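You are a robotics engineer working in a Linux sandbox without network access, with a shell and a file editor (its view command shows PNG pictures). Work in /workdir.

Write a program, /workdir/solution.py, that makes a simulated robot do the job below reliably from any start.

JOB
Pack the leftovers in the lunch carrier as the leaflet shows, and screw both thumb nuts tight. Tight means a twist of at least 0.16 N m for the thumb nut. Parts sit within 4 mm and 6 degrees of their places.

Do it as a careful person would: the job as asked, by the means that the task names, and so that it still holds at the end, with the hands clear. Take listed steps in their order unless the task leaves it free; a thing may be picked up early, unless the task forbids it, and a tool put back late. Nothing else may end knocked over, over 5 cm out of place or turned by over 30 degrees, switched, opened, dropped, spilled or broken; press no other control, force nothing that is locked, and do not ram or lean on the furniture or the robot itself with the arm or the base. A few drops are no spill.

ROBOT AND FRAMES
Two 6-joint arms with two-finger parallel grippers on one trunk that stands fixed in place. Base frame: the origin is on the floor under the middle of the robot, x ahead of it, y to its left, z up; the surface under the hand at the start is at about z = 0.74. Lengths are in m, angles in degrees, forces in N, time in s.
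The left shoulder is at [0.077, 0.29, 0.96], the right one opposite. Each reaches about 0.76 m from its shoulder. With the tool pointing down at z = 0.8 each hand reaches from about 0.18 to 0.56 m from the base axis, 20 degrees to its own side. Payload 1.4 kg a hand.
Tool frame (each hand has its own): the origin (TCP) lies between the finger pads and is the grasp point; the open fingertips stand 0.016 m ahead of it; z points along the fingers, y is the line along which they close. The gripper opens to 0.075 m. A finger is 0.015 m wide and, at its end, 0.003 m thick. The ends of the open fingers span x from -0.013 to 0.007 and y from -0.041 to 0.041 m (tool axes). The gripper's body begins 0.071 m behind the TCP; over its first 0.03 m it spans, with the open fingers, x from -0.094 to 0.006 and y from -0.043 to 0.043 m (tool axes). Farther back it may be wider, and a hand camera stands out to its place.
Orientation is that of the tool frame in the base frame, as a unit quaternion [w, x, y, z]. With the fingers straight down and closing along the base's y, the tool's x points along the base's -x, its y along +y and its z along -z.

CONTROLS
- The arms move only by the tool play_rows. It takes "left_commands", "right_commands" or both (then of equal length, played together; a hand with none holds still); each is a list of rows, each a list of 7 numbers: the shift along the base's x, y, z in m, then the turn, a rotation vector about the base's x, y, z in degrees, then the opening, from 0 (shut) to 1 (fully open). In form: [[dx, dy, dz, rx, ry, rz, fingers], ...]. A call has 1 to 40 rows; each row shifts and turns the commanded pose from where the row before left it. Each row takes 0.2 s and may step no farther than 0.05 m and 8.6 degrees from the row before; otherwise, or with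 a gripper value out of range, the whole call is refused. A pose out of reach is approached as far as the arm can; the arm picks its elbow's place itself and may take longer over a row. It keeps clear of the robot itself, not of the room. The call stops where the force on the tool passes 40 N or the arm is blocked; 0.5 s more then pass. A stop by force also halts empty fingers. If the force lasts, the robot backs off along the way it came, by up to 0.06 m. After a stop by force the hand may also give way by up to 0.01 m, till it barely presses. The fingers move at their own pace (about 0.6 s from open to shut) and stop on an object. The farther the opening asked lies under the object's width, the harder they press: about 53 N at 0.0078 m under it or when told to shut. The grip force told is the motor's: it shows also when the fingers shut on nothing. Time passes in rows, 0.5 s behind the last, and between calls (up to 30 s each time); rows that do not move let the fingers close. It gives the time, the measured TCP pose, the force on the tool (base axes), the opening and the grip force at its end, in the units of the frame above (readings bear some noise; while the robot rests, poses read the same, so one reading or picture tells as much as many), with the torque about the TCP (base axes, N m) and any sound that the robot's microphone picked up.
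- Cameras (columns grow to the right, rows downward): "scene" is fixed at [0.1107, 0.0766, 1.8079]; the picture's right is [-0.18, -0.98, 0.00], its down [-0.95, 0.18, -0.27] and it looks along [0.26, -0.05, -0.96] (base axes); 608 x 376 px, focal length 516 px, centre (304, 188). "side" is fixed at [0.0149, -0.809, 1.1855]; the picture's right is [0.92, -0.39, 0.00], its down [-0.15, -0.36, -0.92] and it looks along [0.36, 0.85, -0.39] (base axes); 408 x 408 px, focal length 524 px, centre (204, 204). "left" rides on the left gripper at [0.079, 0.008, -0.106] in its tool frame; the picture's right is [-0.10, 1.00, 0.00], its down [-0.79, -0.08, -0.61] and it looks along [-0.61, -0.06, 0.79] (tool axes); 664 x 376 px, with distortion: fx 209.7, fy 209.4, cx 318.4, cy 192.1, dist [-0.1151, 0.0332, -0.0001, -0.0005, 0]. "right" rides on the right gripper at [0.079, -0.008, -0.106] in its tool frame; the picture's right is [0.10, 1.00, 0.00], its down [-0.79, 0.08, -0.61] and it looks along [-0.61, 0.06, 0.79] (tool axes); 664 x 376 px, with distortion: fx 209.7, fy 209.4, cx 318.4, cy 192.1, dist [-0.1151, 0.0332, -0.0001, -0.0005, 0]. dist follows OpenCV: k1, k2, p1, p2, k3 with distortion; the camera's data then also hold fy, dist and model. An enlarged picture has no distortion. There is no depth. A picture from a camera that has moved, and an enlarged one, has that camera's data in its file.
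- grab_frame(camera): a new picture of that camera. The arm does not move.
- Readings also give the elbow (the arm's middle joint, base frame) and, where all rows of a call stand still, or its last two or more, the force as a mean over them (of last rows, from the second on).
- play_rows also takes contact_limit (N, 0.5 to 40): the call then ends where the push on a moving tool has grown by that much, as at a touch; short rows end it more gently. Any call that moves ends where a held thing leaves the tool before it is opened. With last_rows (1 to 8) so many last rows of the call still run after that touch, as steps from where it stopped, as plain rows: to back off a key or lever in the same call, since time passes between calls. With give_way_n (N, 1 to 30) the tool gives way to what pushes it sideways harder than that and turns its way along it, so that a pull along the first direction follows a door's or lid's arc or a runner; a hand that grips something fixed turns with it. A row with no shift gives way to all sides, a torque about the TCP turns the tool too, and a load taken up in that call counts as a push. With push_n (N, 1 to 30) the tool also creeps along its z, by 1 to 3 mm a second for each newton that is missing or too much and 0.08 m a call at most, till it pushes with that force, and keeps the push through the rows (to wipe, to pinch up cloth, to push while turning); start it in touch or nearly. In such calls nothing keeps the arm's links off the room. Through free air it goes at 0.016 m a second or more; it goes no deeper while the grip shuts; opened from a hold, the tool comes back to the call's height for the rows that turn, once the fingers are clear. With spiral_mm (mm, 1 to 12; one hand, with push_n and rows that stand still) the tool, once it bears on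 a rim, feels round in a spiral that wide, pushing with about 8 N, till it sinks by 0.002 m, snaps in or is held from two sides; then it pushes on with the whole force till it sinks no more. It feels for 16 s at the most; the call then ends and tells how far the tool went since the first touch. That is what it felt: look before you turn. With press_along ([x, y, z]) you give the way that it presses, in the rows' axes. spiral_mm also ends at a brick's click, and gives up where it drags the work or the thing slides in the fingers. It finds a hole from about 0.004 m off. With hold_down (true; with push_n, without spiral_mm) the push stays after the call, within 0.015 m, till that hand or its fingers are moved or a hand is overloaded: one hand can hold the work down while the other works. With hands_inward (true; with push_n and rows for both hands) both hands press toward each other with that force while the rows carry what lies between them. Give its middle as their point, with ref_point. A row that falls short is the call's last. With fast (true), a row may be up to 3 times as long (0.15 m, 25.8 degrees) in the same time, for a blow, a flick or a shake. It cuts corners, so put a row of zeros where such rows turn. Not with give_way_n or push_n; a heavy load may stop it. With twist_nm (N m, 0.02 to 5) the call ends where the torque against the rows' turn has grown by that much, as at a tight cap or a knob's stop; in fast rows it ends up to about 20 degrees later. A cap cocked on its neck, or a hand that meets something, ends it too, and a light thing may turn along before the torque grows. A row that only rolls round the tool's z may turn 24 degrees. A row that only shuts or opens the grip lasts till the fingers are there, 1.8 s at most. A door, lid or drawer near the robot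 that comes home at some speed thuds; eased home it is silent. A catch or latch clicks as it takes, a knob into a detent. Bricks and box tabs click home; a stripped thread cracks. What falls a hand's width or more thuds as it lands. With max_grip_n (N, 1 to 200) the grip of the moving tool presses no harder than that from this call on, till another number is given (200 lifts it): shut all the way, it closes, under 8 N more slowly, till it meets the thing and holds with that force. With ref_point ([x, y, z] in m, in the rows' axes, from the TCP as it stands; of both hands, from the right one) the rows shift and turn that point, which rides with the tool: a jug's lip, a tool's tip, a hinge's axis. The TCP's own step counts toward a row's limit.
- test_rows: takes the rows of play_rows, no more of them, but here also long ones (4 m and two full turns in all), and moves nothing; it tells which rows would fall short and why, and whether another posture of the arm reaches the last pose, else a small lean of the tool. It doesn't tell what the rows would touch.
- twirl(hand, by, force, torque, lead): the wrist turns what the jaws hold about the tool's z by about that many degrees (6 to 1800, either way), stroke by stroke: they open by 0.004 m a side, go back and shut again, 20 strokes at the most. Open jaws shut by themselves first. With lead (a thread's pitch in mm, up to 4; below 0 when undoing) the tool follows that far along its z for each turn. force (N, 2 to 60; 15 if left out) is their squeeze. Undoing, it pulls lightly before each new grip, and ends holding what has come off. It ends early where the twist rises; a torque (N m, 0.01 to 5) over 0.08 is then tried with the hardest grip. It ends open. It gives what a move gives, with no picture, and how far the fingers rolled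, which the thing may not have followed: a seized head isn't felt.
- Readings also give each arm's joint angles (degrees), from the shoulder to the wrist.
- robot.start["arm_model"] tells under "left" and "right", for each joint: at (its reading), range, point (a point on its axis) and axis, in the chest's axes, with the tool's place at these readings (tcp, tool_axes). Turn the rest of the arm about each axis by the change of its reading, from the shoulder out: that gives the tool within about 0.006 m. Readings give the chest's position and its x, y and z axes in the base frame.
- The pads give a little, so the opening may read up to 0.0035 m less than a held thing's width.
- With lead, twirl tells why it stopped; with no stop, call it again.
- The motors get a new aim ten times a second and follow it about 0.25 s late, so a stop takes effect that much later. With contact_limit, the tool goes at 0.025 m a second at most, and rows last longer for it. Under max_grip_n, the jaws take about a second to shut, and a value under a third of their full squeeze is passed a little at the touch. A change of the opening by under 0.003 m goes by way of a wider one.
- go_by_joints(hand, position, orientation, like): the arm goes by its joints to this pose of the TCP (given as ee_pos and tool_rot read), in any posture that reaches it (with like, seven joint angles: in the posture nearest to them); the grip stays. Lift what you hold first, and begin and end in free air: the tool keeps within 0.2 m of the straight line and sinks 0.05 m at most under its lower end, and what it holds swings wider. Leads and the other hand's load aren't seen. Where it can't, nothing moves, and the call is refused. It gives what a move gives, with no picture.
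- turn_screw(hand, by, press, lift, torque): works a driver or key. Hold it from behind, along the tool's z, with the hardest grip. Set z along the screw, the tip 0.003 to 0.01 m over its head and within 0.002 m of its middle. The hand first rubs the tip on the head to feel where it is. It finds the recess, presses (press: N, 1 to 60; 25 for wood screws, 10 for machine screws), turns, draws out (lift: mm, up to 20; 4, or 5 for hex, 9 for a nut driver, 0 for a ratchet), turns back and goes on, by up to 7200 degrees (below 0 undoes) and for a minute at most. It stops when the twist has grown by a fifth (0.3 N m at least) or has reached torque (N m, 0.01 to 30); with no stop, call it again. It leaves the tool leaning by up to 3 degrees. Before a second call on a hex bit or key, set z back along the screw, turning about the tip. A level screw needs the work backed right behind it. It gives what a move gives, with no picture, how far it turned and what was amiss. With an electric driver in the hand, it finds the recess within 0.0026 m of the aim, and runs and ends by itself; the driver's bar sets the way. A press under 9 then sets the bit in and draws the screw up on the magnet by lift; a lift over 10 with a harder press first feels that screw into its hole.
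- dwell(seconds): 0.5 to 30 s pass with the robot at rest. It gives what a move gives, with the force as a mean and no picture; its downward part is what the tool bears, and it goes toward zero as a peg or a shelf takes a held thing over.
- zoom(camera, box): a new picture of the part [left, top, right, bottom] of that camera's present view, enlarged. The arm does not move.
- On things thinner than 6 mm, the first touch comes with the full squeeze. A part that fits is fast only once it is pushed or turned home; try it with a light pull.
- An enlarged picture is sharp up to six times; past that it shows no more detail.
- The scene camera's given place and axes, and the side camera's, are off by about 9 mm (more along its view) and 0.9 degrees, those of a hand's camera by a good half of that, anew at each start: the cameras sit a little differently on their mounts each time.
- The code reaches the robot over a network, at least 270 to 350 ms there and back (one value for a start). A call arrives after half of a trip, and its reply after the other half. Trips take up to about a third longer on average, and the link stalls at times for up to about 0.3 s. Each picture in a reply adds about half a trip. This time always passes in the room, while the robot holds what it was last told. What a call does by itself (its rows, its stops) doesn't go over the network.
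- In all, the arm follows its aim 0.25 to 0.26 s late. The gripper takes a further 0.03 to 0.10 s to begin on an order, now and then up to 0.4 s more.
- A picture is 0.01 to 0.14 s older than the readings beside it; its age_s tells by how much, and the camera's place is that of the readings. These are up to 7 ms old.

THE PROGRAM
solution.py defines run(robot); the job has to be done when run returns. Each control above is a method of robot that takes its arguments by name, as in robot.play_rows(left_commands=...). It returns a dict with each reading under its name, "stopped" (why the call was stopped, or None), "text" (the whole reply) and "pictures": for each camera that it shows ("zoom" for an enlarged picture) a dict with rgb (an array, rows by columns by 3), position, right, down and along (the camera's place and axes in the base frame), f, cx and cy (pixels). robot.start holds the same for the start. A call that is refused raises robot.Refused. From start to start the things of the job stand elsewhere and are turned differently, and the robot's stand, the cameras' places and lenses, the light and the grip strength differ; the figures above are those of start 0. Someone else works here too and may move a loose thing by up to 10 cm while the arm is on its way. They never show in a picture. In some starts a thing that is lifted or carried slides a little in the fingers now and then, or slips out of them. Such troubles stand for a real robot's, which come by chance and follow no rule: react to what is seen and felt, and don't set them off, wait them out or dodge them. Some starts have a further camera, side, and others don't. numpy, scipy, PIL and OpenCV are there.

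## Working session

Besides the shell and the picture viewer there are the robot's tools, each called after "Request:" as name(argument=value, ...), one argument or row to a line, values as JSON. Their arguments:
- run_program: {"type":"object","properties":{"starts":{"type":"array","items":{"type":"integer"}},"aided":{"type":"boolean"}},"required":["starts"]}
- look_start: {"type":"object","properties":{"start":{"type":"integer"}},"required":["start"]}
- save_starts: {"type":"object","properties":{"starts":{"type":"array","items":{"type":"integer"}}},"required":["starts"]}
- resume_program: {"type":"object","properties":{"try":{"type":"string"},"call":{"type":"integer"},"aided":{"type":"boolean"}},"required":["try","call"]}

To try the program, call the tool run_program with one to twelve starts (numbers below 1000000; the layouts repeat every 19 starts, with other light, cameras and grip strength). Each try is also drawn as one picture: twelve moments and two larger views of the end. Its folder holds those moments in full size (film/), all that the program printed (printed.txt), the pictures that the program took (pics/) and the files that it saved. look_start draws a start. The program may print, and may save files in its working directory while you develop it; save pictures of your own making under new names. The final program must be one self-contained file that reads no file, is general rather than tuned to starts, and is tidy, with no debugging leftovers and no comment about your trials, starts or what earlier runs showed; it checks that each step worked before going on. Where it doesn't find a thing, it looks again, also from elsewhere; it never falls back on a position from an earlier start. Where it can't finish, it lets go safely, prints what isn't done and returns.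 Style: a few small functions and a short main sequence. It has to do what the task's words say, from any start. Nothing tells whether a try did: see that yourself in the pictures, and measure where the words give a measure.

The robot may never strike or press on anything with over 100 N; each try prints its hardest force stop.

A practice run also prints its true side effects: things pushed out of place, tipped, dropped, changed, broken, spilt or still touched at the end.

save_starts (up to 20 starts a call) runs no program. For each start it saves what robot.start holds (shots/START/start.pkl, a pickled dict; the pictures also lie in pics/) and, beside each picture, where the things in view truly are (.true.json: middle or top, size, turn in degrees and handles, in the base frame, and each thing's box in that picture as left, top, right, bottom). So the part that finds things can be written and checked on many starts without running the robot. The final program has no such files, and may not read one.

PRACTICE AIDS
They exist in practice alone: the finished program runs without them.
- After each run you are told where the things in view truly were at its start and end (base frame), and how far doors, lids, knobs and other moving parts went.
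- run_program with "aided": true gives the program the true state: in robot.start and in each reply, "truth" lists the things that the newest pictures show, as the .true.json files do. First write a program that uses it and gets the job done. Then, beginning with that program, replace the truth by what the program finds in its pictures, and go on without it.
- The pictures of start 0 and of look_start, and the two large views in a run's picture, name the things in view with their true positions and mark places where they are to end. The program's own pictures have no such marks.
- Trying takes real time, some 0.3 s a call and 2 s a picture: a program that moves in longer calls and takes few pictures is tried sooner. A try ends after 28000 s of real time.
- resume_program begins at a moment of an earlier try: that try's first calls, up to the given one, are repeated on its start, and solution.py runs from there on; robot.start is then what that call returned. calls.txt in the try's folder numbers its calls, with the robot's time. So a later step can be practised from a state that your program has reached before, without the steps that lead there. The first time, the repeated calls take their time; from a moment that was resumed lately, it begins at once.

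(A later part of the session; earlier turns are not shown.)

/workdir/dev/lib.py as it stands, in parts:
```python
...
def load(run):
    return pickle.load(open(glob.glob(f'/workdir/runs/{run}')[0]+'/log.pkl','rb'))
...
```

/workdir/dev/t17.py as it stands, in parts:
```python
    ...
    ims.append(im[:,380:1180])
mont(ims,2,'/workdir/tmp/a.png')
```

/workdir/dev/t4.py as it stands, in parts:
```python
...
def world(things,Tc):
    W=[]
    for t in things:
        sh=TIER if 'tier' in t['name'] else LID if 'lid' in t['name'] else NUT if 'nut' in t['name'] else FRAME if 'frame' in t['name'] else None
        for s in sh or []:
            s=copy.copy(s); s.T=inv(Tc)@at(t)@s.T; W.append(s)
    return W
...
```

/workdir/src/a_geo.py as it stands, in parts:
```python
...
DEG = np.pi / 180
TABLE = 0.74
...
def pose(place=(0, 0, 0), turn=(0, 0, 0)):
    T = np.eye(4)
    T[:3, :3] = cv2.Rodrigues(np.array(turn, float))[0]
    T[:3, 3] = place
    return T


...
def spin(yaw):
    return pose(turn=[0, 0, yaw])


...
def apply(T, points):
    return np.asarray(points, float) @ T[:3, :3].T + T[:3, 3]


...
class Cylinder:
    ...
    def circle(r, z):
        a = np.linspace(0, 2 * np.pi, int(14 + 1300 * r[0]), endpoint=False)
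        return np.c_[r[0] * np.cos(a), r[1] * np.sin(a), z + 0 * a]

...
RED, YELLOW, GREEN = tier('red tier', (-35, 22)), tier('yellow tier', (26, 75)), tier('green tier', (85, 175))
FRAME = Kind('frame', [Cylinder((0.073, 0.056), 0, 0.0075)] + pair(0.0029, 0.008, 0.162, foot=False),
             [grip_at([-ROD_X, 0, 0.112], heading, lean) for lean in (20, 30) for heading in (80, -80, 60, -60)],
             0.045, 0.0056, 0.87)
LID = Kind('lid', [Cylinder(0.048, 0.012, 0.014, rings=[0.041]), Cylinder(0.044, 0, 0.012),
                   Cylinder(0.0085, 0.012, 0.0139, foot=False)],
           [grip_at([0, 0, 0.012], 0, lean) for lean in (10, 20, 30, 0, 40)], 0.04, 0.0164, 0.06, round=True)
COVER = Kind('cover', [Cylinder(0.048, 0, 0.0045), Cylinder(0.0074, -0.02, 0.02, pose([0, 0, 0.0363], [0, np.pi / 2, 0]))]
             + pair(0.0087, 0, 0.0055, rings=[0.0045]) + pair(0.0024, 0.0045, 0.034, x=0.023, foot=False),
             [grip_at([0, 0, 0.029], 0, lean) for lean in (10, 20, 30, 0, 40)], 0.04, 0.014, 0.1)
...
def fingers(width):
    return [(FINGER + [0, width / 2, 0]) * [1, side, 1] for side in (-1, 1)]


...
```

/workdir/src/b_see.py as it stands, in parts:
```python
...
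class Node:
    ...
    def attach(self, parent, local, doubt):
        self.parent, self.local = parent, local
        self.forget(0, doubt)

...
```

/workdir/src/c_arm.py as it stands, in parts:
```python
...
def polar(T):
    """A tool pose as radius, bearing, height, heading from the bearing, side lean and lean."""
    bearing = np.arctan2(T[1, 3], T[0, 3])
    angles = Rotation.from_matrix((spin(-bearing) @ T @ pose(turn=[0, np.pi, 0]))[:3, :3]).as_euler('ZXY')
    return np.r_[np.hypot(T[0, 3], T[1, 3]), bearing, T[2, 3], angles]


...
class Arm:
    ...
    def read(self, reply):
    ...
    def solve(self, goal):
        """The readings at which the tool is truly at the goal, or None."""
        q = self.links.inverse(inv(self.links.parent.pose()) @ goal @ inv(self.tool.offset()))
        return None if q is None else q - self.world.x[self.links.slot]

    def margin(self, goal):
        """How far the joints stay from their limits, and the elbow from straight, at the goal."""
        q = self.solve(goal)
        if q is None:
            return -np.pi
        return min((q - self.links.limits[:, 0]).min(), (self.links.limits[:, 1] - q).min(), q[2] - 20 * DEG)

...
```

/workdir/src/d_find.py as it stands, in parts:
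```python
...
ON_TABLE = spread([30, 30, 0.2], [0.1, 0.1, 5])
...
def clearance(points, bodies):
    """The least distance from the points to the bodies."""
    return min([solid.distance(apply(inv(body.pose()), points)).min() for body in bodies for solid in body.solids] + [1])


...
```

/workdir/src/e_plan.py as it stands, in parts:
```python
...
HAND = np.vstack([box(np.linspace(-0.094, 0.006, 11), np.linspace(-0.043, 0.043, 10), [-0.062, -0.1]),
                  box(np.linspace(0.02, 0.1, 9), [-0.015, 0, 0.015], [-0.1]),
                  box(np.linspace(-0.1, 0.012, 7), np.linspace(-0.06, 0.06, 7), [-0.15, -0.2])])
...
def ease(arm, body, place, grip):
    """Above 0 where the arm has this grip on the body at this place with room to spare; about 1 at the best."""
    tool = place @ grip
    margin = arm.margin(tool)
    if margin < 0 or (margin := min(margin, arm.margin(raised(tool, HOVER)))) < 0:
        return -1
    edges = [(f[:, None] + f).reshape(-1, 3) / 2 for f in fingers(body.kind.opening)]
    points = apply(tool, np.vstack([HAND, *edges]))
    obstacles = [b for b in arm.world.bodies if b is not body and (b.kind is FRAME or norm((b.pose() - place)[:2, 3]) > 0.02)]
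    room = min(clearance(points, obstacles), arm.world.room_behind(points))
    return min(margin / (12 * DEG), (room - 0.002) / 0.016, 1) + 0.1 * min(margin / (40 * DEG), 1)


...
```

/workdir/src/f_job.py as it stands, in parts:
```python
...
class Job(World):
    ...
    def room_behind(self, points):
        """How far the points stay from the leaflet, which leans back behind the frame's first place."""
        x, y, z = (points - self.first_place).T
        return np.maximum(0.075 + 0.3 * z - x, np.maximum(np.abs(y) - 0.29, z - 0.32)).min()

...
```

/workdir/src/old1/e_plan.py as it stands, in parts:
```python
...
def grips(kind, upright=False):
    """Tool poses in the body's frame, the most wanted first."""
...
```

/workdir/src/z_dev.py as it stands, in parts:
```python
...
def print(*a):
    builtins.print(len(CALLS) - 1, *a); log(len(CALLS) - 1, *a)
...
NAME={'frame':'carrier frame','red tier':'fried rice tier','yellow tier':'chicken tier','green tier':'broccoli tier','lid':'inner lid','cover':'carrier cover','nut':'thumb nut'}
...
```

```bash
cd /workdir/src; cat c_arm.py; cat z_dev.py; cat ../dev/plan.py; cat ../dev/lib.py
```

```text
# Moving: the arms are soft and sticky, so each move is read back and corrected.

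JOINTS = [0, 1, 3, 4, 5, 6]
FRICTION = np.array([0.46, 0.92, 0.68, 0.62, 0.55, 0.72]) * DEG
QUIVER = FRICTION * [1, 1, -1, 1, 0.8, 0.65]
STIFFNESS = np.array([80, 80, 80, 12, 12, 11])
CLEAR = 0.97
FLEX = spread(1.5, 0.4)


class Linkage(Node):
    """The chain from the shoulder to the tool; its errors are the zeros of the joints."""

    def __init__(self, world, start, hand):
        model, chest = start['arm_model'][hand], pose(start['chest position'])
        chest[:3, :3] = np.transpose(start['chest axes'])
        shoulder = pose(model['point'][0])
        self.zero, self.limits = (np.array(model[key])[JOINTS] * DEG for key in ('at', 'range'))
        self.pivots = apply(inv(shoulder), model['point'])[JOINTS]
        axes = np.array(model['axis'])[JOINTS]
        self.axes = axes / norm(axes, axis=1)[:, None]
        self.tool = inv(shoulder) @ pose(model['tcp'], turn_of(np.transpose(model['tool_axes'])))
        self.mount, self.q = chest @ shoulder, self.zero
        super().__init__(world, Node(world, None, self.mount, spread(4, 0.8)), None, np.full(6, 1.5 * DEG))

    def forward(self, q):
        """The tool's pose from the shoulder, and the twists of the joints."""
        T, axes, pivots = np.eye(4), [], []
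        for pivot, axis, angle in zip(self.pivots, self.axes, q - self.zero):
            axes.append(T[:3, :3] @ axis)
            pivots.append(apply(T, pivot))
            link = pose(turn=axis * angle)
            link[:3, 3] = pivot - link[:3, :3] @ pivot
            T = T @ link
        return T @ self.tool, np.c_[np.cross(pivots, axes), axes].T

    def inverse(self, goal, q=None):
        """Joint angles for a pose from the shoulder, or None if the arm is too short."""
        if q is None:
            _, bearing, _, heading, _, _ = polar(goal)
            q = np.r_[-bearing, self.zero[1:5], heading]
        for _ in range(30):
            T, J = self.forward(q)
            J[:3] += np.cross(J[3:].T, T[:3, 3]).T
            error = np.r_[goal[:3, 3] - T[:3, 3], turn_of(goal @ inv(T))]
            if np.abs(error).max() < 2e-5:
                return q
            step = np.linalg.solve(J.T @ J + 1e-6 * np.eye(6), J.T @ error)
            q = q + step * min(1, 0.4 / np.abs(step).max())
        return None

    def offset(self):
        return self.forward(self.q + self.world.x[self.slot])[0]

    def twists(self):
        return adjoint(self.parent.pose()) @ self.forward(self.q + self.world.x[self.slot])[1]


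def polar(T):
    """A tool pose as radius, bearing, height, heading from the bearing, side lean and lean."""
    bearing = np.arctan2(T[1, 3], T[0, 3])
    angles = Rotation.from_matrix((spin(-bearing) @ T @ pose(turn=[0, np.pi, 0]))[:3, :3]).as_euler('ZXY')
    return np.r_[np.hypot(T[0, 3], T[1, 3]), bearing, T[2, 3], angles]


def from_polar(v):
    hand = pose([v[0], 0, v[2]], Rotation.from_euler('ZXY', v[3:]).as_rotvec())
    return spin(v[1]) @ hand @ pose(turn=[0, np.pi, 0])


class Arm:
    def __init__(self, world, robot, hand):
        self.world, self.robot, self.hand = world, robot, hand
        self.side = 1 if hand == 'left' else -1
        self.links = Linkage(world, robot.start, hand)
        self.tool = Node(world, self.links, np.eye(4), FLEX)
        self.read(robot.start)
        self.camera = Camera(world, robot, hand, self.tool)
        self.command, self.bias, self.opening, self.load = self.links.q, np.zeros(6), 0.075, None

    def read(self, reply):
        w, x, y, z = reply[self.hand + '_tool_rot']
        T = pose(reply[self.hand + '_ee_pos'], Rotation.from_quat([x, y, z, w]).as_rotvec())
        angles = np.array(reply[self.hand + '_joint angles'])[JOINTS] * DEG
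        q = self.links.inverse(inv(self.links.mount) @ T, angles)
        q = angles if q is None else (q + angles) / 2
        keep = np.exp(-0.01 - norm(q - self.links.q) ** 2)
        self.tool.forget(keep, FLEX * np.sqrt(1 - keep ** 2))
        self.links.q, self.width, self.twist = q, reply[self.hand + '_width'], reply[self.hand + '_ft_torque'][2]

    def solve(self, goal):
        """The readings at which the tool is truly at the goal, or None."""
        q = self.links.inverse(inv(self.links.parent.pose()) @ goal @ inv(self.tool.offset()))
        return None if q is None else q - self.world.x[self.links.slot]

    def margin(self, goal):
        """How far the joints stay from their limits, and the elbow from straight, at the goal."""
        q = self.solve(goal)
        if q is None:
            return -np.pi
        return min((q - self.links.limits[:, 0]).min(), (self.links.limits[:, 1] - q).min(), q[2] - 20 * DEG)

    def nearest(self, goal):
        """The goal, drawn toward the shoulder as far as the arm needs to reach it."""
        inward = (self.links.mount - goal)[:3, 3] * [1, 1, 0]
        options = (pose(inward * share) @ goal for share in np.arange(0, 0.4, 0.02))
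        return next((T for T in options if self.margin(T) > 3 * DEG), goal)

    def play(self, path, **options):
        """Commands a path of joint angles; tells whether it was played to its end."""
        poses = [self.links.mount @ self.links.forward(q)[0] for q in [self.command, *path]]
        rows = []
        for a, b in zip(poses, poses[1:]):
            shift, turn = b[:3, 3] - a[:3, 3], turn_of(b @ inv(a)) / DEG
            count = int(max(norm(shift) / 0.049, norm(turn) / 8.5)) + 1
            rows += [np.r_[shift / count, turn / count, self.opening / 0.075].tolist()] * count
        self.command = path[-1]
        for first in range(0, len(rows), 40):
            reply = self.robot.play_rows(**{self.hand + '_commands': rows[first:first + 40]}, **options)
            self.read(reply)
            if reply['stopped']:
                self.command = self.links.q
                if 'twist_nm' in options and 'torque grew' in reply['stopped']:
                    return False
                raise Trouble(f"the {self.hand} arm was stopped: {reply['stopped']}")
        return True

    def droop(self, q):
        """How far the joints give under the load."""
        if not self.load:
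            return np.zeros(6)
        T, J = self.links.forward(q)
        weight = [0, 0, -9.81 * self.load.kind.mass]
        return J.T @ np.r_[weight, np.cross(apply(T @ self.load.offset(), [0, 0, 0.012]), weight)] / STIFFNESS

    def move(self, goal, speed=0.18, quiver=False):
        """Moves to the goal. A quiver, which dies away at the end, keeps the joints from sticking short of it."""
        target = self.solve(goal)
        if target is None:
            raise Trouble(f'the {self.hand} arm does not reach')
        A, B = (self.links.forward(q)[0] for q in (self.command, target + self.bias - self.droop(target)))
        a, b = polar(A), polar(B)
        if self.load:
            speed = min(speed, 0.04 / self.load.kind.mass)
        count = int(max(norm(B[:3, 3] - A[:3, 3]) / speed * 5, norm((b - a)[[1, 3, 4, 5]]) / DEG / 6)) + 2
        path = [self.command]
        for share in (1 - np.cos(np.pi * np.arange(1, count + 1) / count)) / 2:
            q = self.links.inverse(from_polar(a + share * (b - a)), path[-1])
            path.append(path[-1] if q is None else q)
        path = np.array(path[1:] + path[-1:] * 10 * quiver)
        if quiver:
            left = np.arange(len(path))[::-1, None]
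            path += (-1) ** left * np.interp(left, [0, 1, 10], [0, 0.6, 2.2]) * QUIVER
        self.play(np.clip(path, *(self.links.limits + [0.3 * DEG, -0.3 * DEG]).T))
        return target - self.links.q

    def settle(self, goal, within=0.0015, speed=0.08):
        """Comes to rest at the goal in free air, and learns how far the joints stay off their command."""
        for _ in range(4):
            self.bias = self.bias + 0.7 * self.move(goal, speed, quiver=True)
            error = inv(goal) @ self.tool.pose()
            if norm(error[:3, 3]) + 0.05 * norm(turn_of(error)) < within:
                break

    def swing(self, goals, opening, **options):
        """Sets the fingers, then follows the goals with each joint led by its friction."""
        path = [self.solve(goal) for goal in goals]
        if any(q is None for q in path):
            raise Trouble(f'the {self.hand} arm does not reach')
        lead = FRICTION * np.tanh(np.diff(path, axis=0) / np.abs(np.diff(path, axis=0)).max() * 50)
        self.opening = opening
        return self.play([self.command] * 2 + list(path[1:] + self.bias + lead), **options)

    def grip(self, opening, force=200):
        self.opening = opening
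        self.play([self.command] * 2, max_grip_n=force)

    def holds(self, body):
        return self.opening == 0 and abs(self.width - body.kind.width) < 0.0028

    def travel(self, goal, height=CLEAR):
        """Up, across at this height or more, and to a stop over the goal."""
        here = self.tool.pose()
        if here[2, 3] < height - 0.01:
            self.move(self.nearest(raised(here, height - here[2, 3])))
        self.move(self.nearest(raised(goal, max(height - goal[2, 3], 0))))

    def park(self):
        rest = grip_at([0.15, self.side * 0.53, CLEAR], self.side * 60, 10)
        if norm((rest - self.tool.pose())[:3, 3]) > 0.06:
            self.travel(rest)

    def shoot(self, bodies=None):
        """A picture of the hand camera, with the gripper blanked out."""
        picture = self.camera.shoot(bodies and np.vstack([extent(body) for body in bodies]))
        palm = box((-0.09, 0.014), (-0.07, 0.07), (-0.052, -0.07))
        pieces = [f[list(corners)] for f in fingers(self.width) for corners in ((0, 1, 2, 4, 5, 7), range(2, 4), (2, 3, 5, 6, 7, 8))]
        for corners in pieces + [palm]:
            hull = cv2.convexHull(picture.project(apply(self.tool.pose(), corners)).astype(np.int32))
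            cv2.fillPoly(picture.clear, [hull], 0)
            cv2.polylines(picture.clear, [hull], True, 0, int(picture.focal[0] / 50) + 2)
        return picture

    def find_fingers(self):
        """Learns from the outline of the fingers how the camera sits on the hand."""
        edges = finger_outline(self.width)
        return self.world.fit(self.camera.shoot(apply(self.tool.pose(), edges)), {self.tool: edges})


def extent(body):
    return apply(body.pose(), np.vstack([apply(s.at, c) for s in body.solids for c in s.circles]))


import pickle, time, builtins
def log(*a):
    with open('notes.txt', 'a') as f: builtins.print(*a, file=f)
def print(*a):
    builtins.print(len(CALLS) - 1, *a); log(len(CALLS) - 1, *a)
CALLS = []; OBS = []; CTX = {}; POINTS = {}
class Recorder:
    def __init__(s, robot):
        s._r = robot; s.start = s.last = robot.start; s.Refused = robot.Refused; s.truth = robot.start.get('truth'); s.t = 0
        CALLS.append(('start', {}, robot.start))
    def __getattr__(s, name):
        def call(**kw):
            r = getattr(s._r, name)(**kw)
            CALLS.append((name, kw, r)); s.truth = r.get('truth'); s.t = r.get('time_s', s.t); s.last = r if 'time_s' in r else s.last
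            odd = [(k, v) for k, v in r.items() if 'reach' in k or 'heard' in k or 'short' in k]
            if odd or (r.get('stopped') and 'torque grew' not in r['stopped']): log('  !', len(CALLS) - 1, name, r.get('stopped'), odd)
            return r
        return call
def dev_dump():
    pickle.dump(dict(calls=CALLS, obs=OBS, points=POINTS), open('log.pkl', 'wb'))
NAME={'frame':'carrier frame','red tier':'fried rice tier','yellow tier':'chicken tier','green tier':'broccoli tier','lid':'inner lid','cover':'carrier cover','nut':'thumb nut'}
def nodes_of(w):
    nodes = {}
    for a in w.arms:
        nodes.update({a.hand + '.base': a.links.parent, a.hand + '.tool': a.tool, a.hand + '.cam': a.camera})
    nodes['scene'] = w.scene
    nodes.update({i: b for i, b in enumerate(w.bodies)})
    return nodes
def state_of(w):
    nodes = nodes_of(w); name = {id(n): k for k, n in nodes.items()}
    return name, dict(x=w.x.copy(), P=w.P.astype(np.float64).copy(), q=[a.links.q.copy() for a in w.arms], width=[a.width for a in w.arms],
                local={k: (n.local.copy(), name.get(id(n.parent))) for k, n in nodes.items()},
                arms=[dict(command=a.command.copy(), bias=a.bias.copy(), opening=a.opening, home=getattr(a, 'home', None)) for a in w.arms],
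                loads=[name.get(id(a.load)) for a in w.arms], packed=[name[id(b)] for b in w.packed], first_place=w.first_place, table=w.table)
def put_state(w, st):
    nodes = nodes_of(w)
    for i, a in enumerate(w.arms):
        a.links.q = st['q'][i]; a.width = st['width'][i]
        if 'arms' in st: a.__dict__.update(st['arms'][i]); a.load = nodes.get(st['loads'][i])
    for k, (loc, par) in st['local'].items():
        nodes[k].local = loc
        if isinstance(k, int): nodes[k].parent = nodes.get(par)
    w.x = st['x'].copy(); w.P = st['P'].copy()
    if 'arms' in st: w.packed = [nodes[k] for k in st['packed']]; w.first_place = st['first_place']; w.table = st['table']
    return nodes
def checkpoint(w, name):
    POINTS[len(CALLS) - 1] = state_of(w)[1]; log('##', len(CALLS) - 1, name)
_fit = World.fit
def fit_logged(w, picture, outlines, *a, **k):
    if not hasattr(w, 'arms') or not CALLS: return _fit(w, picture, outlines, *a, **k)
    name, st = state_of(w); ok = sum(map(len, outlines.values())) >= 15
    before = w.linearise(picture, outlines)[0] if ok else np.zeros((0, 2))
    m = _fit(w, picture, outlines, *a, **k)
    after = w.linearise(picture, outlines)[0] if ok else before
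    call = max(i for i, c in enumerate(CALLS) if c[0] in ('zoom', 'grab_frame') and list(c[2]['pictures'].values())[0]['rgb'] is picture.rgb)
    if outlines: OBS.append(dict(call=call, state=st, bodies=[name[id(b)] for b in outlines], kinds=[b.kind and b.kind.name for b in outlines], cam=name[id(picture.camera)], match=m, before=before, after=after, x=w.x.copy(), clear=np.packbits(picture.clear), k=k))
    CTX.setdefault('m', []).append(m)
    return m
World.fit = fit_logged
def true_of(r, body):
    tr = [t for t in r.truth or [] if t['name'] == NAME[body.kind.name]]
    return min(tr, key=lambda t: norm(body.pose()[:3, 3] - t['centre'])) if tr else None
def note(tag, arm, body, goal=None, error=None):
    r = arm.robot; s = '%3d %4.0fs %-9s' % (len(CALLS) - 1, r.t, tag)
    if goal is not None: error = inv(goal) @ arm.tool.pose()
    if error is not None: s += ' err %5.1f %5.1f %5.1f r %4.1f %4.1f %4.1f' % (*error[:3, 3] * 1000, *turn_of(error) / DEG)
    if CTX.get('m'): s += ' m ' + ' '.join('%d' % (100 * m) for m in CTX.pop('m')[-3:])
    t = true_of(r, body); f = true_of(r, arm.world.frame); T = body.pose()
    if t:
        s += ' | z %.3f t %s' % (t['foot_top_z'][0], t['tilt'])
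        s += ' xy %s' % (np.round((np.array(t['centre']) - f['centre'])[:2] * 1000).astype(int) if f and body.kind is not FRAME else t['centre'][:2]) + ' y %d' % t['yaw']
    log(s, 'est %.4f t %.1f' % (T[2, 3], tilt_of(T) / DEG), 'w %.1f' % (arm.width * 1000))
def tell(tag, arm, nut):
    r = arm.robot; T = arm.tool.pose(); w = arm.world; s = ''
    t, f, c = true_of(r, nut), true_of(r, w.frame), true_of(r, w.bodies[3])
    if t and f and c: s = '| %.3f %d fr %s %d cov %d' % (t['foot_top_z'][0], t['yaw'], f['centre'][:2], f['yaw'], c['tilt'])
    log(len(CALLS) - 1, tag, '%4.1f %4.1f %4.1f' % tuple((apply(T, [-0.001, 0, 0.009]) - apply(nut.pose(), [0, 0, 0.013])) * 1000), 'hd %.1f w %.1f Tz %.2f' % (np.arctan2(-T[0, 1], T[1, 1]) / DEG, arm.width * 1000, arm.twist), s, 'STOP' * bool(r.last['stopped']))
from lib import *
exec(load_src(*SRC))
# planning-only dry run over the layouts; MOVE=1 jitters the yaws and moves one thing
rng=np.random.default_rng(int(os.environ.get('SEED',0)))
def one(s):
    st=pickle.load(open(f'/workdir/shots/{s}/start.pkl','rb'))
    class R: start=st
    w=Job(R); t={}
    for f in glob.glob(f'/workdir/shots/{s}/pics/*.true.json'):
        d=json.load(open(f)); d=d if isinstance(d,list) else d.get('things',d)
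        for x in d: t[(x['name'],tuple(x['centre']))]=x
    t=list(t.values())
    for b in w.bodies:
        x=next(x for x in t if x['name']==NAME[b.kind.name]); t.remove(x)
        b.attach(None,pose([*x['centre'][:2],TABLE],[0,0,x['yaw']*DEG]),ON_TABLE)
    pts=np.vstack([extent(b) for b in w.bodies])[:,:2]; w.first_place=w.frame.pose()[:3,3]; w.table=pts.min(0),pts.max(0)
    out=['%2d c%d'%(s,comfort(w.arms,w.frame.pose())/DEG)]
    if os.environ.get('MOVE'):
        b=w.bodies[rng.integers(9)]
        for _ in range(200):
            a=rng.uniform(0,7); T=pose(rng.uniform(.04,.1)*np.array([np.cos(a),np.sin(a),0]))@b.pose()@spin(rng.normal()*8*DEG)
            if gap(b.kind,T,[o for o in w.bodies if o is not b])>.005 and (T[:2,3]>w.table[0]+b.solids[0].radius[0]-.02).all() and w.room_behind(T[None,:3,3])>b.solids[0].radius[0]: b.local=T; out.append('MOVED %s %s'%(b,np.round(T[:2,3],2))); break
    lean=lambda g:round(np.degrees(np.arccos(-g[2,2])))
    def shift(body,places):
        ways=ways_to_take(w.arms,body)
        for place in itertools.islice(places,25):
            if plan:=choose(ways,body,place):
                out.append('[%s>%.2f,%.2f %s%d]'%(str(body)[:3],*place[:2,3],plan[0].hand[0],lean(plan[1]))); body.local=place@plan[2]; return
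        raise Trouble('no room '+str(body))
    w.shift=shift
    try:
        w.fetch_frame()
        for kind,seat in [(k,pose([0,0,z])) for k,z in [(RED, 0.0095), (LID, 0.0415), (YELLOW, 0.055), (LID, 0.087), (GREEN, 0.1005), (COVER, 0.1443)]]+[(NUT,pose([x,0,.155])) for x in(-.06,.06)]:
            b=w.next_part(kind,seat); plan=choose(ways_to_take(w.arms,b),b,w.frame.pose()@seat)
            if not plan: raise Trouble('no plan '+str(b))
            arm,g,turn=plan; out.append('%s:%s%d/%d,%d'%(str(b)[:1],arm.hand[0],lean(g),10*ease(arm,b,b.pose(),g),10*ease(arm,b,w.frame.pose()@seat@turn,g)))
            b.attach(w.frame,seat,ON_TABLE); w.packed.append(b)
        for n in w.packed[-2:]:
            arm,gs=choose_stroke(w.arms,n); T=n.pose()@gs[0]
            out.append('S:%s%d h%d/%.1f'%(arm.hand[0],lean(gs[0]),np.arctan2(-T[0,1],T[1,1])/DEG,min(ease(arm,n,n.pose(),g) for g in gs)))
    except Trouble as e: out.append('!! %s'%e)
    return ' '.join(out)
if __name__=='__main__':
    for s in map(int,sys.argv[1:]): t0=time.time(); builtins.print(one(s),'%ds'%(time.time()-t0),flush=True)
import pickle,sys,time,glob,json,os
sys.path.insert(0,'/workdir/dev')
from mont import mont
def load_src(*names):
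    return ''.join(open('/workdir/src/'+n).read() for n in names)
def load(run):
    return pickle.load(open(glob.glob(f'/workdir/runs/{run}')[0]+'/log.pkl','rb'))
def pics(L):
    return [(i,list(r['pictures'].values())[0]) for i,(n,k,r) in enumerate(L['calls']) if n in('zoom','grab_frame')]
SRC=['a_geo.py','b_see.py','c_arm.py','d_find.py','e_plan.py','f_job.py','z_dev.py']
RESTORE="""
def restore(L,o):
    class R: start=L['calls'][0][2]
    w=Job(R); nodes=put_state(w,o['state'])
    pic=Picture(list(L['calls'][o['call']][2]['pictures'].values())[0],nodes[o['cam']])
    pic.clear=np.unpackbits(o['clear'])[:pic.clear.size].reshape(pic.clear.shape)
    return w,pic,[nodes[b] for b in o['bodies']]
"""
```

```bash
cd /workdir/src; ls old1; cat old1/e_plan.py | head -80; grep -n "def distance" -A6 old1/a_geo.py; grep -n "def tier" -A6 old1/a_geo.py
```

```text
a_geo.py
b_see.py
c_arm.py
d_find.py
e_plan.py
f_job.py
x0.py
x1.py
x2.py
x3.py
x4.py
z_dev.py
z_resume.py


# Planning: which arm takes a body, by which grip, and where on the table there is room.

def box(xs, ys, zs):
    return np.array(list(itertools.product(xs, ys, zs)))


HAND = np.vstack([box(np.linspace(-0.094, 0.006, 11), np.linspace(-0.043, 0.043, 10), [-0.062, -0.1]),
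                  box(np.linspace(0.02, 0.1, 9), [-0.015, 0, 0.015], [-0.1]),
                  box([-0.1, -0.044, 0.012], [-0.06, 0, 0.06], [-0.15, -0.2])])
OPENING = {'frame': 0.045, 'lid': 0.04, 'cover': 0.04, 'nut': 0.05}
HOVER = 0.05


def grips(kind, upright=False):
    """Tool poses in the body's frame, the most wanted first."""
    if kind == 'frame':
        return [tool_pose([-ROD_X, 0, 0.12], heading * DEG, 20 * DEG) for heading in (80, -80, 60, -60)]
    if 'tier' in kind:
        return [tool_pose([-0.003, side * 0.047, 0.044], 0, lean * DEG) for lean in (20, 30, 10, 40) for side in (-1, 1)]
    height = {'lid': 0.0195, 'cover': 0.0363, 'nut': 0.0185}[kind]
    return [tool_pose([0, 0, height], 0, lean * DEG) for lean in ([0] if upright else (10, 20, 0, 30, 40))]


def turns(kind):
    """The turns that leave a body as it was."""
    return np.arange(0, 360, 15 if kind in ROUND else 180) * DEG


def ease(arm, tool, body, obstacles):
    """Above 0 where the arm gets to this tool pose with room to spare; 1 at the best."""
    margin = min(arm.margin(tool), arm.margin(raised(tool, HOVER)))
    if margin < 0:
        return -1
    finger_points = np.vstack(fingers(OPENING.get(body.kind, 0.022)))
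    edges = (finger_points[:, None] + finger_points) / 2
    edges = edges[finger_points[:, None, 1] * finger_points[:, 1] > 0]
    room = min(clearance(apply(tool, np.vstack([HAND, edges])), obstacles),
               arm.world.room_behind(apply(tool, HAND)))
    return min(margin / (12 * DEG), room / 0.02, 1) + 0.1 * min(margin / (40 * DEG), 1)


def choose(arms, body, start, end, upright=False):
    """The best arm, grip and end pose to take the body from the start to the end, or None."""
    def best(arm, T, grip):
        obstacles = [b for b in arm.world.bodies if b is not body and (not b.parent or b.kind == 'cover')]
        return max((ease(arm, T @ spin(turn) @ grip, body, obstacles), turn) for turn in turns(body.kind))

    plans = []
    for arm, (rank, grip) in itertools.product(arms, enumerate(grips(body.kind, upright))):
        taking, turn = best(arm, start, grip)
        if taking > 0.15:
            giving, end_turn = best(arm, end, grip)
            plans.append((min(taking, giving) + 0.1 * (taking + giving) - 0.03 * rank, arm, spin(turn) @ grip, end_turn - turn))
    quality, *plan = max(plans, key=lambda plan: plan[0], default=[0])
    return plan if quality > 0.2 else None
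105:    def distance(self, points):
106-        p = apply(self.inverse, points)
107-        side = (norm(p[:, :2] / self.radius, axis=1) - 1) * self.radius.min()
108-        end = np.maximum(p[:, 2] - self.high, self.low - p[:, 2])
109-        return np.where(end > 0, np.hypot(side.clip(0), end), side)
110-
111-
```

```bash
cd /workdir/dev; cat > t20.py <<'E'
from plan import *
s=0
st=pickle.load(open(f'/workdir/shots/{s}/start.pkl','rb'))
class R: start=st
w=Job(R); t={}
for f in glob.glob(f'/workdir/shots/{s}/pics/*.true.json'):
    d=json.load(open(f)); d=d if isinstance(d,list) else d.get('things',d)
    for x in d: t[(x['name'],tuple(x['centre']))]=x
t=list(t.values())
for b in w.bodies:
    x=next(x for x in t if x['name']==NAME[b.kind.name]); t.remove(x)
    b.attach(None,pose([*x['centre'][:2],TABLE],[0,0,x['yaw']*DEG]),ON_TABLE)
    builtins.print(b, x['centre'], x['yaw'])
w.first_place=w.frame.pose()[:3,3]
body=w.bodies[0]; place=w.frame.pose()@pose([0,0,.0095])
for arm in w.arms:
  for g in RED.grips[:4]:
    for turn in (0,np.pi):
        tool=place@spin(turn)@g
        edges = [(f[:, None] + f).reshape(-1, 3) / 2 for f in fingers(body.kind.opening)]
        points = apply(tool, np.vstack([HAND, *edges]))
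        builtins.print(arm.hand, round(arm.margin(tool)/DEG), round(clearance(points,[w.frame])*1000,1), round(w.room_behind(points)*1000))
E
python3 t20.py | head -40
```

```text
red tier [0.415, 0.344, 0.762] -118.0
yellow tier [0.481, 0.159, 0.762] -85.0
green tier [0.354, 0.155, 0.762] -96.0
cover [0.468, -0.17, 0.762] -93.0
lid [0.329, -0.133, 0.747] -153.0
lid [0.435, -0.341, 0.747] -47.0
frame [0.464, -0.01, 0.821] -90.0
nut [0.315, 0.007, 0.748] -41.0
nut [0.372, 0.045, 0.748] -174.0
left 49 2.2 112
left -180 2.2 18
left 14 2.2 18
left -17 2.2 112
left 60 1.1 110
left -180 1.1 16
left 34 1.1 16
left -180 1.1 110
right -15 2.2 112
right 24 2.2 18
right -180 2.2 18
right 50 2.2 112
right -20 1.1 110
right 39 1.1 16
right -180 1.1 16
right 61 1.1 110
```

```bash
cd /workdir/src; python3 - <<'E'
s=open('e_plan.py').read()
s=s.replace("""    obstacles = [b for b in arm.world.bodies if b is not body and (b.kind is FRAME or norm((b.pose() - place)[:2, 3]) > 0.02)]
""","""    obstacles = [b for b in arm.world.bodies if b is not body and
                 (norm((b.pose() - place)[:2, 3]) > 0.02 or (b.kind, body.kind) == (FRAME, LID))]
""")
open('e_plan.py','w').write(s)
E
cd ../dev; nproc; for a in "0 1 2 3 4" "5 6 7 8 9" "10 11 12 13 14" "15 16 17 18"; do (OMP_NUM_THREADS=1 python3 plan.py $a 2>&1 | cut -c1-260 > /workdir/tmp/p_${a%% *}.txt) & done; wait; cat /workdir/tmp/p_{0,5,10,15}.txt
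```

```text
2
 0 c33 r:l20/11,10 l:r20/11,8 y:l20/9,10 l:r20/11,10 g:l20/11,10 c:r30/11,10 n:l20/9,7 n:r20/11,8 S:l30 h0/0.6 S:r30 h90/0.6 22s
 1 c33 r:l20/11,10 l:r20/11,8 y:l20/11,10 l:r30/11,11 g:l20/10,10 !! no plan cover 9s
 2 c27 r:l20/10,11 l:l20/10,8 y:l20/10,10 l:r30/11,10 g:l20/10,10 !! no plan cover 10s
 3 c-180 !! no room lid 10s
 4 c33 r:l20/11,10 l:r20/11,8 y:l10/10,10 l:r20/11,10 g:l20/10,10 !! no hand gets at the cover 10s
 5 c33 r:l40/11,11 l:r20/11,8 y:l20/8,10 l:r30/11,11 g:l20/10,10 c:r30/10,10 n:l20/11,7 n:r20/11,8 S:l30 h0/0.6 S:r30 h90/0.6 22s
 6 c18 r:l40/8,11 l:r30/11,8 y:l20/10,10 l:r30/11,10 g:l30/10,10 !! no plan cover 9s
 7 c1 [fra>0.47,0.03 l20] r:l20/11,11 l:l20/10,8 y:l20/10,10 l:r30/11,10 g:l20/11,10 !! no plan cover 16s
 8 c33 r:l20/11,10 l:r20/11,8 y:l20/11,10 l:r30/11,11 g:l20/10,10 c:r30/10,10 n:l20/11,7 n:r20/11,8 S:l30 h0/0.6 S:r30 h90/0.6 19s
 9 c9 [nut>0.39,-0.03 r10] [fra>0.50,0.00 l20] r:l20/11,10 l:r20/11,8 y:l20/10,10 l:r30/11,10 g:l20/11,10 !! no plan cover 10s
10 c35 r:l20/11,10 l:r20/11,8 y:l20/11,10 l:r30/11,11 g:l20/10,10 !! no plan cover 9s
11 c-180 [nut>0.38,0.04 l10] [fra>0.50,0.00 l20] r:l20/11,10 l:l20/11,8 y:l20/7,10 l:r30/11,10 g:l20/10,10 !! no hand gets at the cover 21s
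12 c-180 [fra>0.41,0.06 l20] r:l20/11,10 l:l10/10,8 y:l20/10,11 l:r30/11,10 g:l20/10,10 !! no plan cover 14s
13 c30 r:l30/11,7 l:r20/10,8 y:l20/11,10 l:r30/11,10 g:l20/10,10 !! no plan cover 10s
14 c33 r:l20/11,10 l:r20/11,8 y:l20/11,10 l:r30/11,11 g:l20/10,10 !! no plan cover 9s
15 c33 r:l20/10,10 l:r20/11,8 y:l20/11,10 l:r20/11,10 g:l20/10,10 c:r30/10,10 n:l30/10,7 n:l40/11,7 S:l30 h0/0.6 S:r30 h90/0.6 22s
16 c32 r:l20/10,10 l:r20/11,8 y:l20/10,10 l:r20/10,10 g:l20/10,10 c:r30/10,10 n:l20/11,7 n:r20/11,8 S:l30 h-3/0.6 S:r30 h87/0.6 21s
17 c-180 [fra>0.49,0.01 l20] r:l20/11,10 l:l20/10,8 y:l20/10,10 l:r30/11,10 g:l20/11,10 c:r40/10,10 n:l30/11,7 n:r30/11,7 S:l30 h0/0.6 S:r30 h90/0.6 25s
18 c33 r:l20/11,10 l:r20/11,8 y:l20/11,10 l:r20/11,10 g:l20/10,10 !! no plan cover 4s
```

```bash
cd /workdir/dev; cat > t20.py <<'E'
from plan import *
for s in (1,4):
  st=pickle.load(open(f'/workdir/shots/{s}/start.pkl','rb'))
  class R: start=st
  w=Job(R); t={}
  for f in glob.glob(f'/workdir/shots/{s}/pics/*.true.json'):
    d=json.load(open(f)); d=d if isinstance(d,list) else d.get('things',d)
    for x in d: t[(x['name'],tuple(x['centre']))]=x
  t=list(t.values())
  for b in w.bodies:
    x=next(x for x in t if x['name']==NAME[b.kind.name]); t.remove(x)
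    b.attach(None,pose([*x['centre'][:2],TABLE],[0,0,x['yaw']*DEG]),ON_TABLE)
    if b.kind in (COVER,FRAME): builtins.print(b, x['centre'], x['yaw'])
  w.first_place=w.frame.pose()[:3,3]
  body=w.bodies[3]
  for place in (body.pose(), w.frame.pose()@pose([0,0,.1443])):
    for arm in w.arms[1:]:
      for g in COVER.grips:
        o=[]
        for turn in (0,np.pi):
          tool=place@spin(turn)@g
          edges = [(f[:, None] + f).reshape(-1, 3) / 2 for f in fingers(body.kind.opening)]
          points = apply(tool, np.vstack([HAND, *edges]))
          o+=[(round(arm.margin(tool)/DEG), round(clearance(points,[w.frame])*1000,1), round(w.room_behind(points)*1000))]
        builtins.print(arm.hand,o)
E
python3 t20.py | head -40
```

```text
cover [0.48, -0.184, 0.762] -86.0
frame [0.473, -0.009, 0.821] -91.0
right [(18, np.float64(0.2), 51), (-165, np.float64(33.4), 48)]
right [(13, np.float64(-1.0), 51), (-161, np.float64(49.5), 46)]
right [(8, np.float64(-2.2), 49), (-158, np.float64(66.0), 44)]
right [(22, np.float64(11.4), 49), (-169, np.float64(19.9), 50)]
right [(1, np.float64(-1.4), 48), (-153, np.float64(77.2), 41)]
right [(-180, np.float64(51.7), 100), (-180, np.float64(51.7), 100)]
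right [(-180, np.float64(55.0), 98), (13, np.float64(55.0), 99)]
right [(-180, np.float64(52.9), 96), (27, np.float64(52.9), 98)]
right [(-120, np.float64(45.1), 101), (-180, np.float64(45.1), 101)]
right [(-180, np.float64(47.6), 94), (39, np.float64(47.6), 95)]
cover [0.475, -0.182, 0.762] -86.0
frame [0.464, -0.01, 0.821] -90.0
right [(18, np.float64(2.2), 47), (-166, np.float64(30.4), 44)]
right [(13, np.float64(0.4), 47), (-162, np.float64(46.1), 42)]
right [(7, np.float64(1.8), 45), (-158, np.float64(62.4), 40)]
right [(22, np.float64(9.0), 45), (-169, np.float64(16.7), 46)]
right [(0, np.float64(0.3), 44), (-154, np.float64(74.7), 37)]
right [(-180, np.float64(51.7), 100), (-180, np.float64(51.7), 100)]
right [(-180, np.float64(55.0), 99), (15, np.float64(55.0), 99)]
right [(-180, np.float64(52.9), 97), (28, np.float64(52.9), 97)]
right [(-3, np.float64(45.1), 101), (-180, np.float64(45.1), 101)]
right [(-180, np.float64(47.6), 94), (39, np.float64(47.6), 94)]
```

```bash
cd /workdir/dev; cat >> t20.py <<'E'
arm=w.arms[1]
builtins.print(np.round(arm.links.limits/DEG).T)
for place in (body.pose(), w.frame.pose()@pose([0,0,.1443])):
  for g in COVER.grips[:3]:
    for turn in (0,np.pi):
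        q=arm.solve(place@spin(turn)@g); builtins.print(None if q is None else np.round(q/DEG), np.round(polar(inv(arm.links.mount)@place@spin(turn)@g)/[1,DEG,1,DEG,DEG,DEG],2))
E
python3 t20.py | tail -14
```

```text
[[-148.  -88.    2.  -88.    2. -118.]
 [ 173.  118.  175.   88.  178.  118.]]
[ 14.  46.  86.  50. 100. 100.] [   0.43   16.21   -0.14 -102.19    0.    -10.  ]
[ 17.  46.  86.  45.  80. 284.] [  0.43  15.55  -0.14  78.47   0.   -10.  ]
[ 18.  48.  82.  55. 109. 105.] [   0.43   16.4    -0.14 -102.38    0.    -20.  ]
[ 13.  45.  89.  43.  70. 280.] [  0.43  15.36  -0.14  78.66   0.   -20.  ]
[ 22.  52.  76.  62. 118. 111.] [   0.43   16.58   -0.14 -102.55    0.    -30.  ]
[  9.  45.  91.  42.  60. 276.] [  0.43  15.18  -0.14  78.84   0.   -30.  ]
None [   0.5    35.92    0.   -125.89    0.    -10.  ]
None [  0.5   35.44   0.    54.58   0.   -10.  ]
None [   0.5    36.05    0.   -126.03    0.    -20.  ]
[ 34.  50.  46.  73.  73. -55.] [  0.5   35.3    0.    54.72   0.   -20.  ]
None [   0.5    36.18    0.   -126.16    0.    -30.  ]
[ 31.  42.  61.  60.  65. -56.] [  0.49  35.17   0.    54.85   0.   -30.  ]
```

```bash
cd /workdir/src; grep -n "bearing" old1/c_arm.py; diff old1/c_arm.py c_arm.py | head -60; python3 - <<'E'
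import pickle,numpy as np
st=pickle.load(open('/workdir/shots/0/start.pkl','rb'))
for h in ('left','right'): print(np.round(st['arm_model'][h]['axis'],2).tolist(), st['arm_model'][h]['at'])
E
```

```text
41:            _, bearing, _, heading, _, _ = polar(goal)
42:            q = np.r_[-bearing, self.zero[1:5], heading]
61:    """A tool pose as radius, bearing, height, heading from the bearing, side lean and lean."""
62:    bearing = np.arctan2(T[1, 3], T[0, 3])
63:    angles = Rotation.from_matrix((spin(-bearing) @ T @ pose(turn=[0, np.pi, 0]))[:3, :3]).as_euler('ZXY')
64:    return np.r_[np.hypot(T[0, 3], T[1, 3]), bearing, T[2, 3], angles]
6c6,7
< FRICTION = np.array([0.45, 0.9, -0.7, 0.6, 0.45, 0.45]) * DEG
---
> FRICTION = np.array([0.46, 0.92, 0.68, 0.62, 0.55, 0.72]) * DEG
> QUIVER = FRICTION * [1, 1, -1, 1, 0.8, 0.65]
8c9
< CLEAR = 0.96
---
> CLEAR = 0.97
90c91
<         self.links.q, self.width = q, reply[self.hand + '_width']
---
>         self.links.q, self.width, self.twist = q, reply[self.hand + '_width'], reply[self.hand + '_ft_torque'][2]
111c112
<         """Commands a path of joint angles."""
---
>         """Commands a path of joint angles; tells whether it was played to its end."""
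123a125,126
>                 if 'twist_nm' in options and 'torque grew' in reply['stopped']:
>                     return False
124a128
>         return True
131c135
<         weight = [0, 0, -9.81 * MASS[self.load.kind]]
---
>         weight = [0, 0, -9.81 * self.load.kind.mass]
141,142c145,146
<         if self.load and self.load.kind == 'frame':
<             speed = min(speed, 0.04)
---
>         if self.load:
>             speed = min(speed, 0.04 / self.load.kind.mass)
151c155
<             path += (-1) ** left * np.interp(left, [0, 1, 10], [0, 0.6, 2.2]) * FRICTION
---
>             path += (-1) ** left * np.interp(left, [0, 1, 10], [0, 0.6, 2.2]) * QUIVER
163c167,176
<     def grip(self, opening, **options):
---
>     def swing(self, goals, opening, **options):
>         """Sets the fingers, then follows the goals with each joint led by its friction."""
>         path = [self.solve(goal) for goal in goals]
>         if any(q is None for q in path):
>             raise Trouble(f'the {self.hand} arm does not reach')
>         lead = FRICTION * np.tanh(np.diff(path, axis=0) / np.abs(np.diff(path, axis=0)).max() * 50)
>         self.opening = opening
>         return self.play([self.command] * 2 + list(path[1:] + self.bias + lead), **options)
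> 
>     def grip(self, opening, force=200):
165c178,188
<         self.play([self.command] * 2, **options)
---
>         self.play([self.command] * 2, max_grip_n=force)
> 
>     def holds(self, body):
>         return self.opening == 0 and abs(self.width - body.kind.width) < 0.0028
> 
>     def travel(self, goal, height=CLEAR):
>         """Up, across at this height or more, and to a stop over the goal."""
>         here = self.tool.pose()
[[0.0, 0.0, -1.0], [0.52, 0.85, 0.0], [0.0, 0.0, 0.0], [0.52, 0.85, 0.0], [0.52, 0.85, 0.0], [0.85, -0.52, 0.01], [-0.0, 0.02, 1.0]] [31.36, 15.93, 0.0, 90.72, 72.67, 89.28, 31.15]
[[0.0, 0.0, 1.0], [-0.28, 0.96, 0.0], [0.0, 0.0, 0.0], [-0.28, 0.96, 0.0], [-0.28, 0.96, 0.0], [-0.96, -0.28, -0.02], [0.02, 0.02, -1.0]] [16.43, 13.59, 0.0, 88.25, 77.06, 89.38, 16.26]
```

```bash
cd /workdir/src; python3 - <<'E'
s=open('c_arm.py').read()
s=s.replace("q = np.r_[-bearing, self.zero[1:5], heading]","q = np.r_[bearing * self.axes[0, 2], self.zero[1:5], -heading * self.axes[0, 2]]")
s=s.replace("self.command, self.bias, self.opening, self.load = self.links.q, np.zeros(6), 0.075, None","self.command, self.bias, self.opening = self.links.q, np.zeros(6), 0.075\n        self.load = self.home = None")
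open('c_arm.py','w').write(s)
E
cd ../dev; cat > pl.sh <<'E'
#!/bin/bash
cd /workdir/dev
for a in "0 1 2 3 4 5 6 7 8" "9 10 11 12 13 14 15 16 17 18"; do (OMP_NUM_THREADS=1 python3 plan.py $a 2>&1 | cut -c1-260 > /workdir/tmp/p_${a%% *}.txt) & done; wait; cat /workdir/tmp/p_{0,9}.txt
E
chmod +x pl.sh; ./pl.sh
```

```text
 0 c33 r:l20/11,10 l:r20/11,8 y:l20/9,10 l:r20/11,10 g:l20/11,10 c:r30/11,10 n:l20/9,7 n:r20/11,8 S:l30 h0/0.6 S:r30 h90/0.6 9s
 1 c33 r:l20/11,10 l:r20/11,8 y:l20/11,10 l:r30/11,11 g:l20/10,10 c:r30/10,10 n:l20/11,7 n:r20/11,7 S:l30 h-1/0.6 S:r30 h89/0.6 10s
 2 c27 r:l20/10,11 l:l20/10,8 y:l20/10,10 l:r30/11,10 g:l20/10,10 c:r40/5,10 n:l40/3,7 n:l30/11,7 S:l30 h0/0.6 S:r30 h91/0.6 9s
 3 c-180 !! no room lid 4s
 4 c33 r:l20/11,10 l:r20/11,8 y:l10/10,10 l:r20/11,10 g:l20/10,10 c:r30/10,10 n:l40/5,7 n:r20/11,8 S:l30 h0/0.6 S:r30 h90/0.6 8s
 5 c33 r:l40/11,11 l:r20/11,8 y:l20/8,10 l:r30/11,11 g:l20/10,10 c:r30/10,10 n:l20/11,7 n:r20/11,8 S:l30 h0/0.6 S:r30 h90/0.6 10s
 6 c18 r:l40/8,11 l:r30/11,8 y:l20/10,10 l:r30/11,10 g:l30/10,10 c:r40/10,5 n:l40/11,7 n:r30/11,7 S:l38 h0/0.6 S:r38 h90/0.6 11s
 7 c1 [fra>0.47,0.03 l20] r:l20/11,11 l:l20/10,8 y:l20/10,10 l:r30/11,10 g:l20/11,10 c:r40/10,10 n:l20/11,8 n:r20/10,7 S:l30 h0/0.6 S:r30 h90/0.6 12s
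 8 c33 r:l20/11,10 l:r20/11,8 y:l20/11,10 l:r30/11,11 g:l20/10,10 c:r30/10,10 n:l20/11,7 n:r20/11,8 S:l30 h0/0.6 S:r30 h90/0.6 9s
 9 c9 [nut>0.39,-0.03 r0] [fra>0.50,0.00 l20] r:l20/11,10 l:r20/11,8 y:l20/10,10 l:r30/11,10 g:l20/11,10 c:r40/10,10 n:l30/11,7 n:r30/11,7 S:l30 h0/0.6 S:r30 h90/0.6 16s
10 c35 r:l20/11,10 l:r20/11,8 y:l20/11,10 l:r30/11,11 g:l20/10,10 c:r30/10,10 n:l20/11,8 n:l40/11,7 S:l30 h0/0.6 S:r30 h91/0.6 9s
11 c-180 [nut>0.38,0.04 l10] [fra>0.50,0.00 l20] r:l20/11,10 l:l20/11,8 y:l20/7,10 l:r30/11,10 g:l20/10,10 c:r40/10,10 n:l30/11,7 n:r30/11,7 S:l30 h0/0.6 S:r30 h90/0.6 15s
12 c-180 [fra>0.41,0.06 l20] r:l20/11,10 l:l10/10,8 y:l20/10,11 l:r30/11,10 g:l20/10,10 c:r30/11,10 n:l10/11,8 !! no hand gets at the nut 10s
13 c30 r:l30/11,7 l:r20/11,8 y:l20/11,10 l:r30/11,10 g:l20/10,10 c:r30/10,10 n:l20/11,7 n:r20/11,7 S:l30 h-4/0.6 S:r30 h85/0.6 10s
14 c33 r:l20/11,10 l:r20/11,8 y:l20/11,10 l:r30/11,11 g:l20/10,10 c:r30/10,10 n:l20/11,7 n:l40/11,7 S:l30 h0/0.6 S:r30 h90/0.6 9s
15 c33 r:l20/10,10 l:r20/11,8 y:l20/11,10 l:r20/11,10 g:l20/10,10 c:r30/10,10 n:l30/10,7 n:l40/11,7 S:l30 h0/0.6 S:r30 h90/0.6 9s
16 c32 r:l20/10,10 l:r20/11,8 y:l20/10,10 l:r20/10,10 g:l20/10,10 c:r30/10,10 n:l20/11,7 n:r20/11,8 S:l30 h-3/0.6 S:r30 h102/0.6 9s
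17 c-180 [fra>0.49,0.01 l20] r:l20/11,10 l:l20/10,8 y:l20/10,10 l:r30/11,10 g:l20/11,10 c:r40/10,10 n:l30/11,7 n:r30/11,7 S:l30 h0/0.6 S:r30 h90/0.6 12s
18 c33 r:l20/11,10 l:r20/11,8 y:l20/11,10 l:r20/11,10 g:l20/10,10 c:r30/10,10 n:l20/11,7 n:l40/10,7 S:l30 h0/0.6 S:r30 h90/0.6 9s
```

```bash
cd /workdir/dev; cat > lay.py <<'E'
from lib import *
import numpy as np, cv2
ims=[]
for s in map(int,sys.argv[1:]):
    t={}
    for f in glob.glob(f'/workdir/shots/{s}/pics/*.true.json'):
        d=json.load(open(f)); d=d if isinstance(d,list) else d.get('things',d)
        for x in d: t[(x['name'],tuple(x['centre']))]=x
    im=np.full((270,520,3),255,np.uint8); P=lambda x,y:(int(280-y*500),int(270-(x-.2)*500))
    for x in np.arange(.2,.75,.1): cv2.line(im,P(x,-.5),P(x,.6),(220,220,220))
    for y in np.arange(-.5,.6,.1): cv2.line(im,P(.2,y),P(.75,y),(220,220,220) if abs(y)>.01 else (120,120,120))
    for x in t.values():
        n=x['name']; c=x['centre']; a=np.radians(x['yaw'] or 0)
        r=.0127 if 'nut' in n else .048
        col={'fried rice tier':(0,0,255),'chicken tier':(0,200,220),'broccoli tier':(0,160,0),'inner lid':(150,150,150),'carrier cover':(200,0,0),'carrier frame':(0,0,0),'thumb nut':(0,120,200)}.get(n)
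        if col is None: cv2.putText(im,n[:8],P(*c[:2]),0,.4,(0,0,0)); continue
        cv2.circle(im,P(*c[:2]),int(r*500),col,2)
        if 'tier' in n or 'carrier' in n:
            for k in (-1,1): cv2.circle(im,P(c[0]+k*.06*np.cos(a),c[1]+k*.06*np.sin(a)),4,col,2)
    cv2.putText(im,str(s),(5,20),0,.7,(0,0,0),2); ims.append(im)
while len(ims)%3: ims.append(0*im)
cv2.imwrite('/workdir/tmp/a.png',np.vstack([np.hstack(ims[i:i+3]) for i in range(0,len(ims),3)]))
E
python3 lay.py 2 3 4 6 7 9 11 12 17 10 13 15
```

```text
(no output)
```

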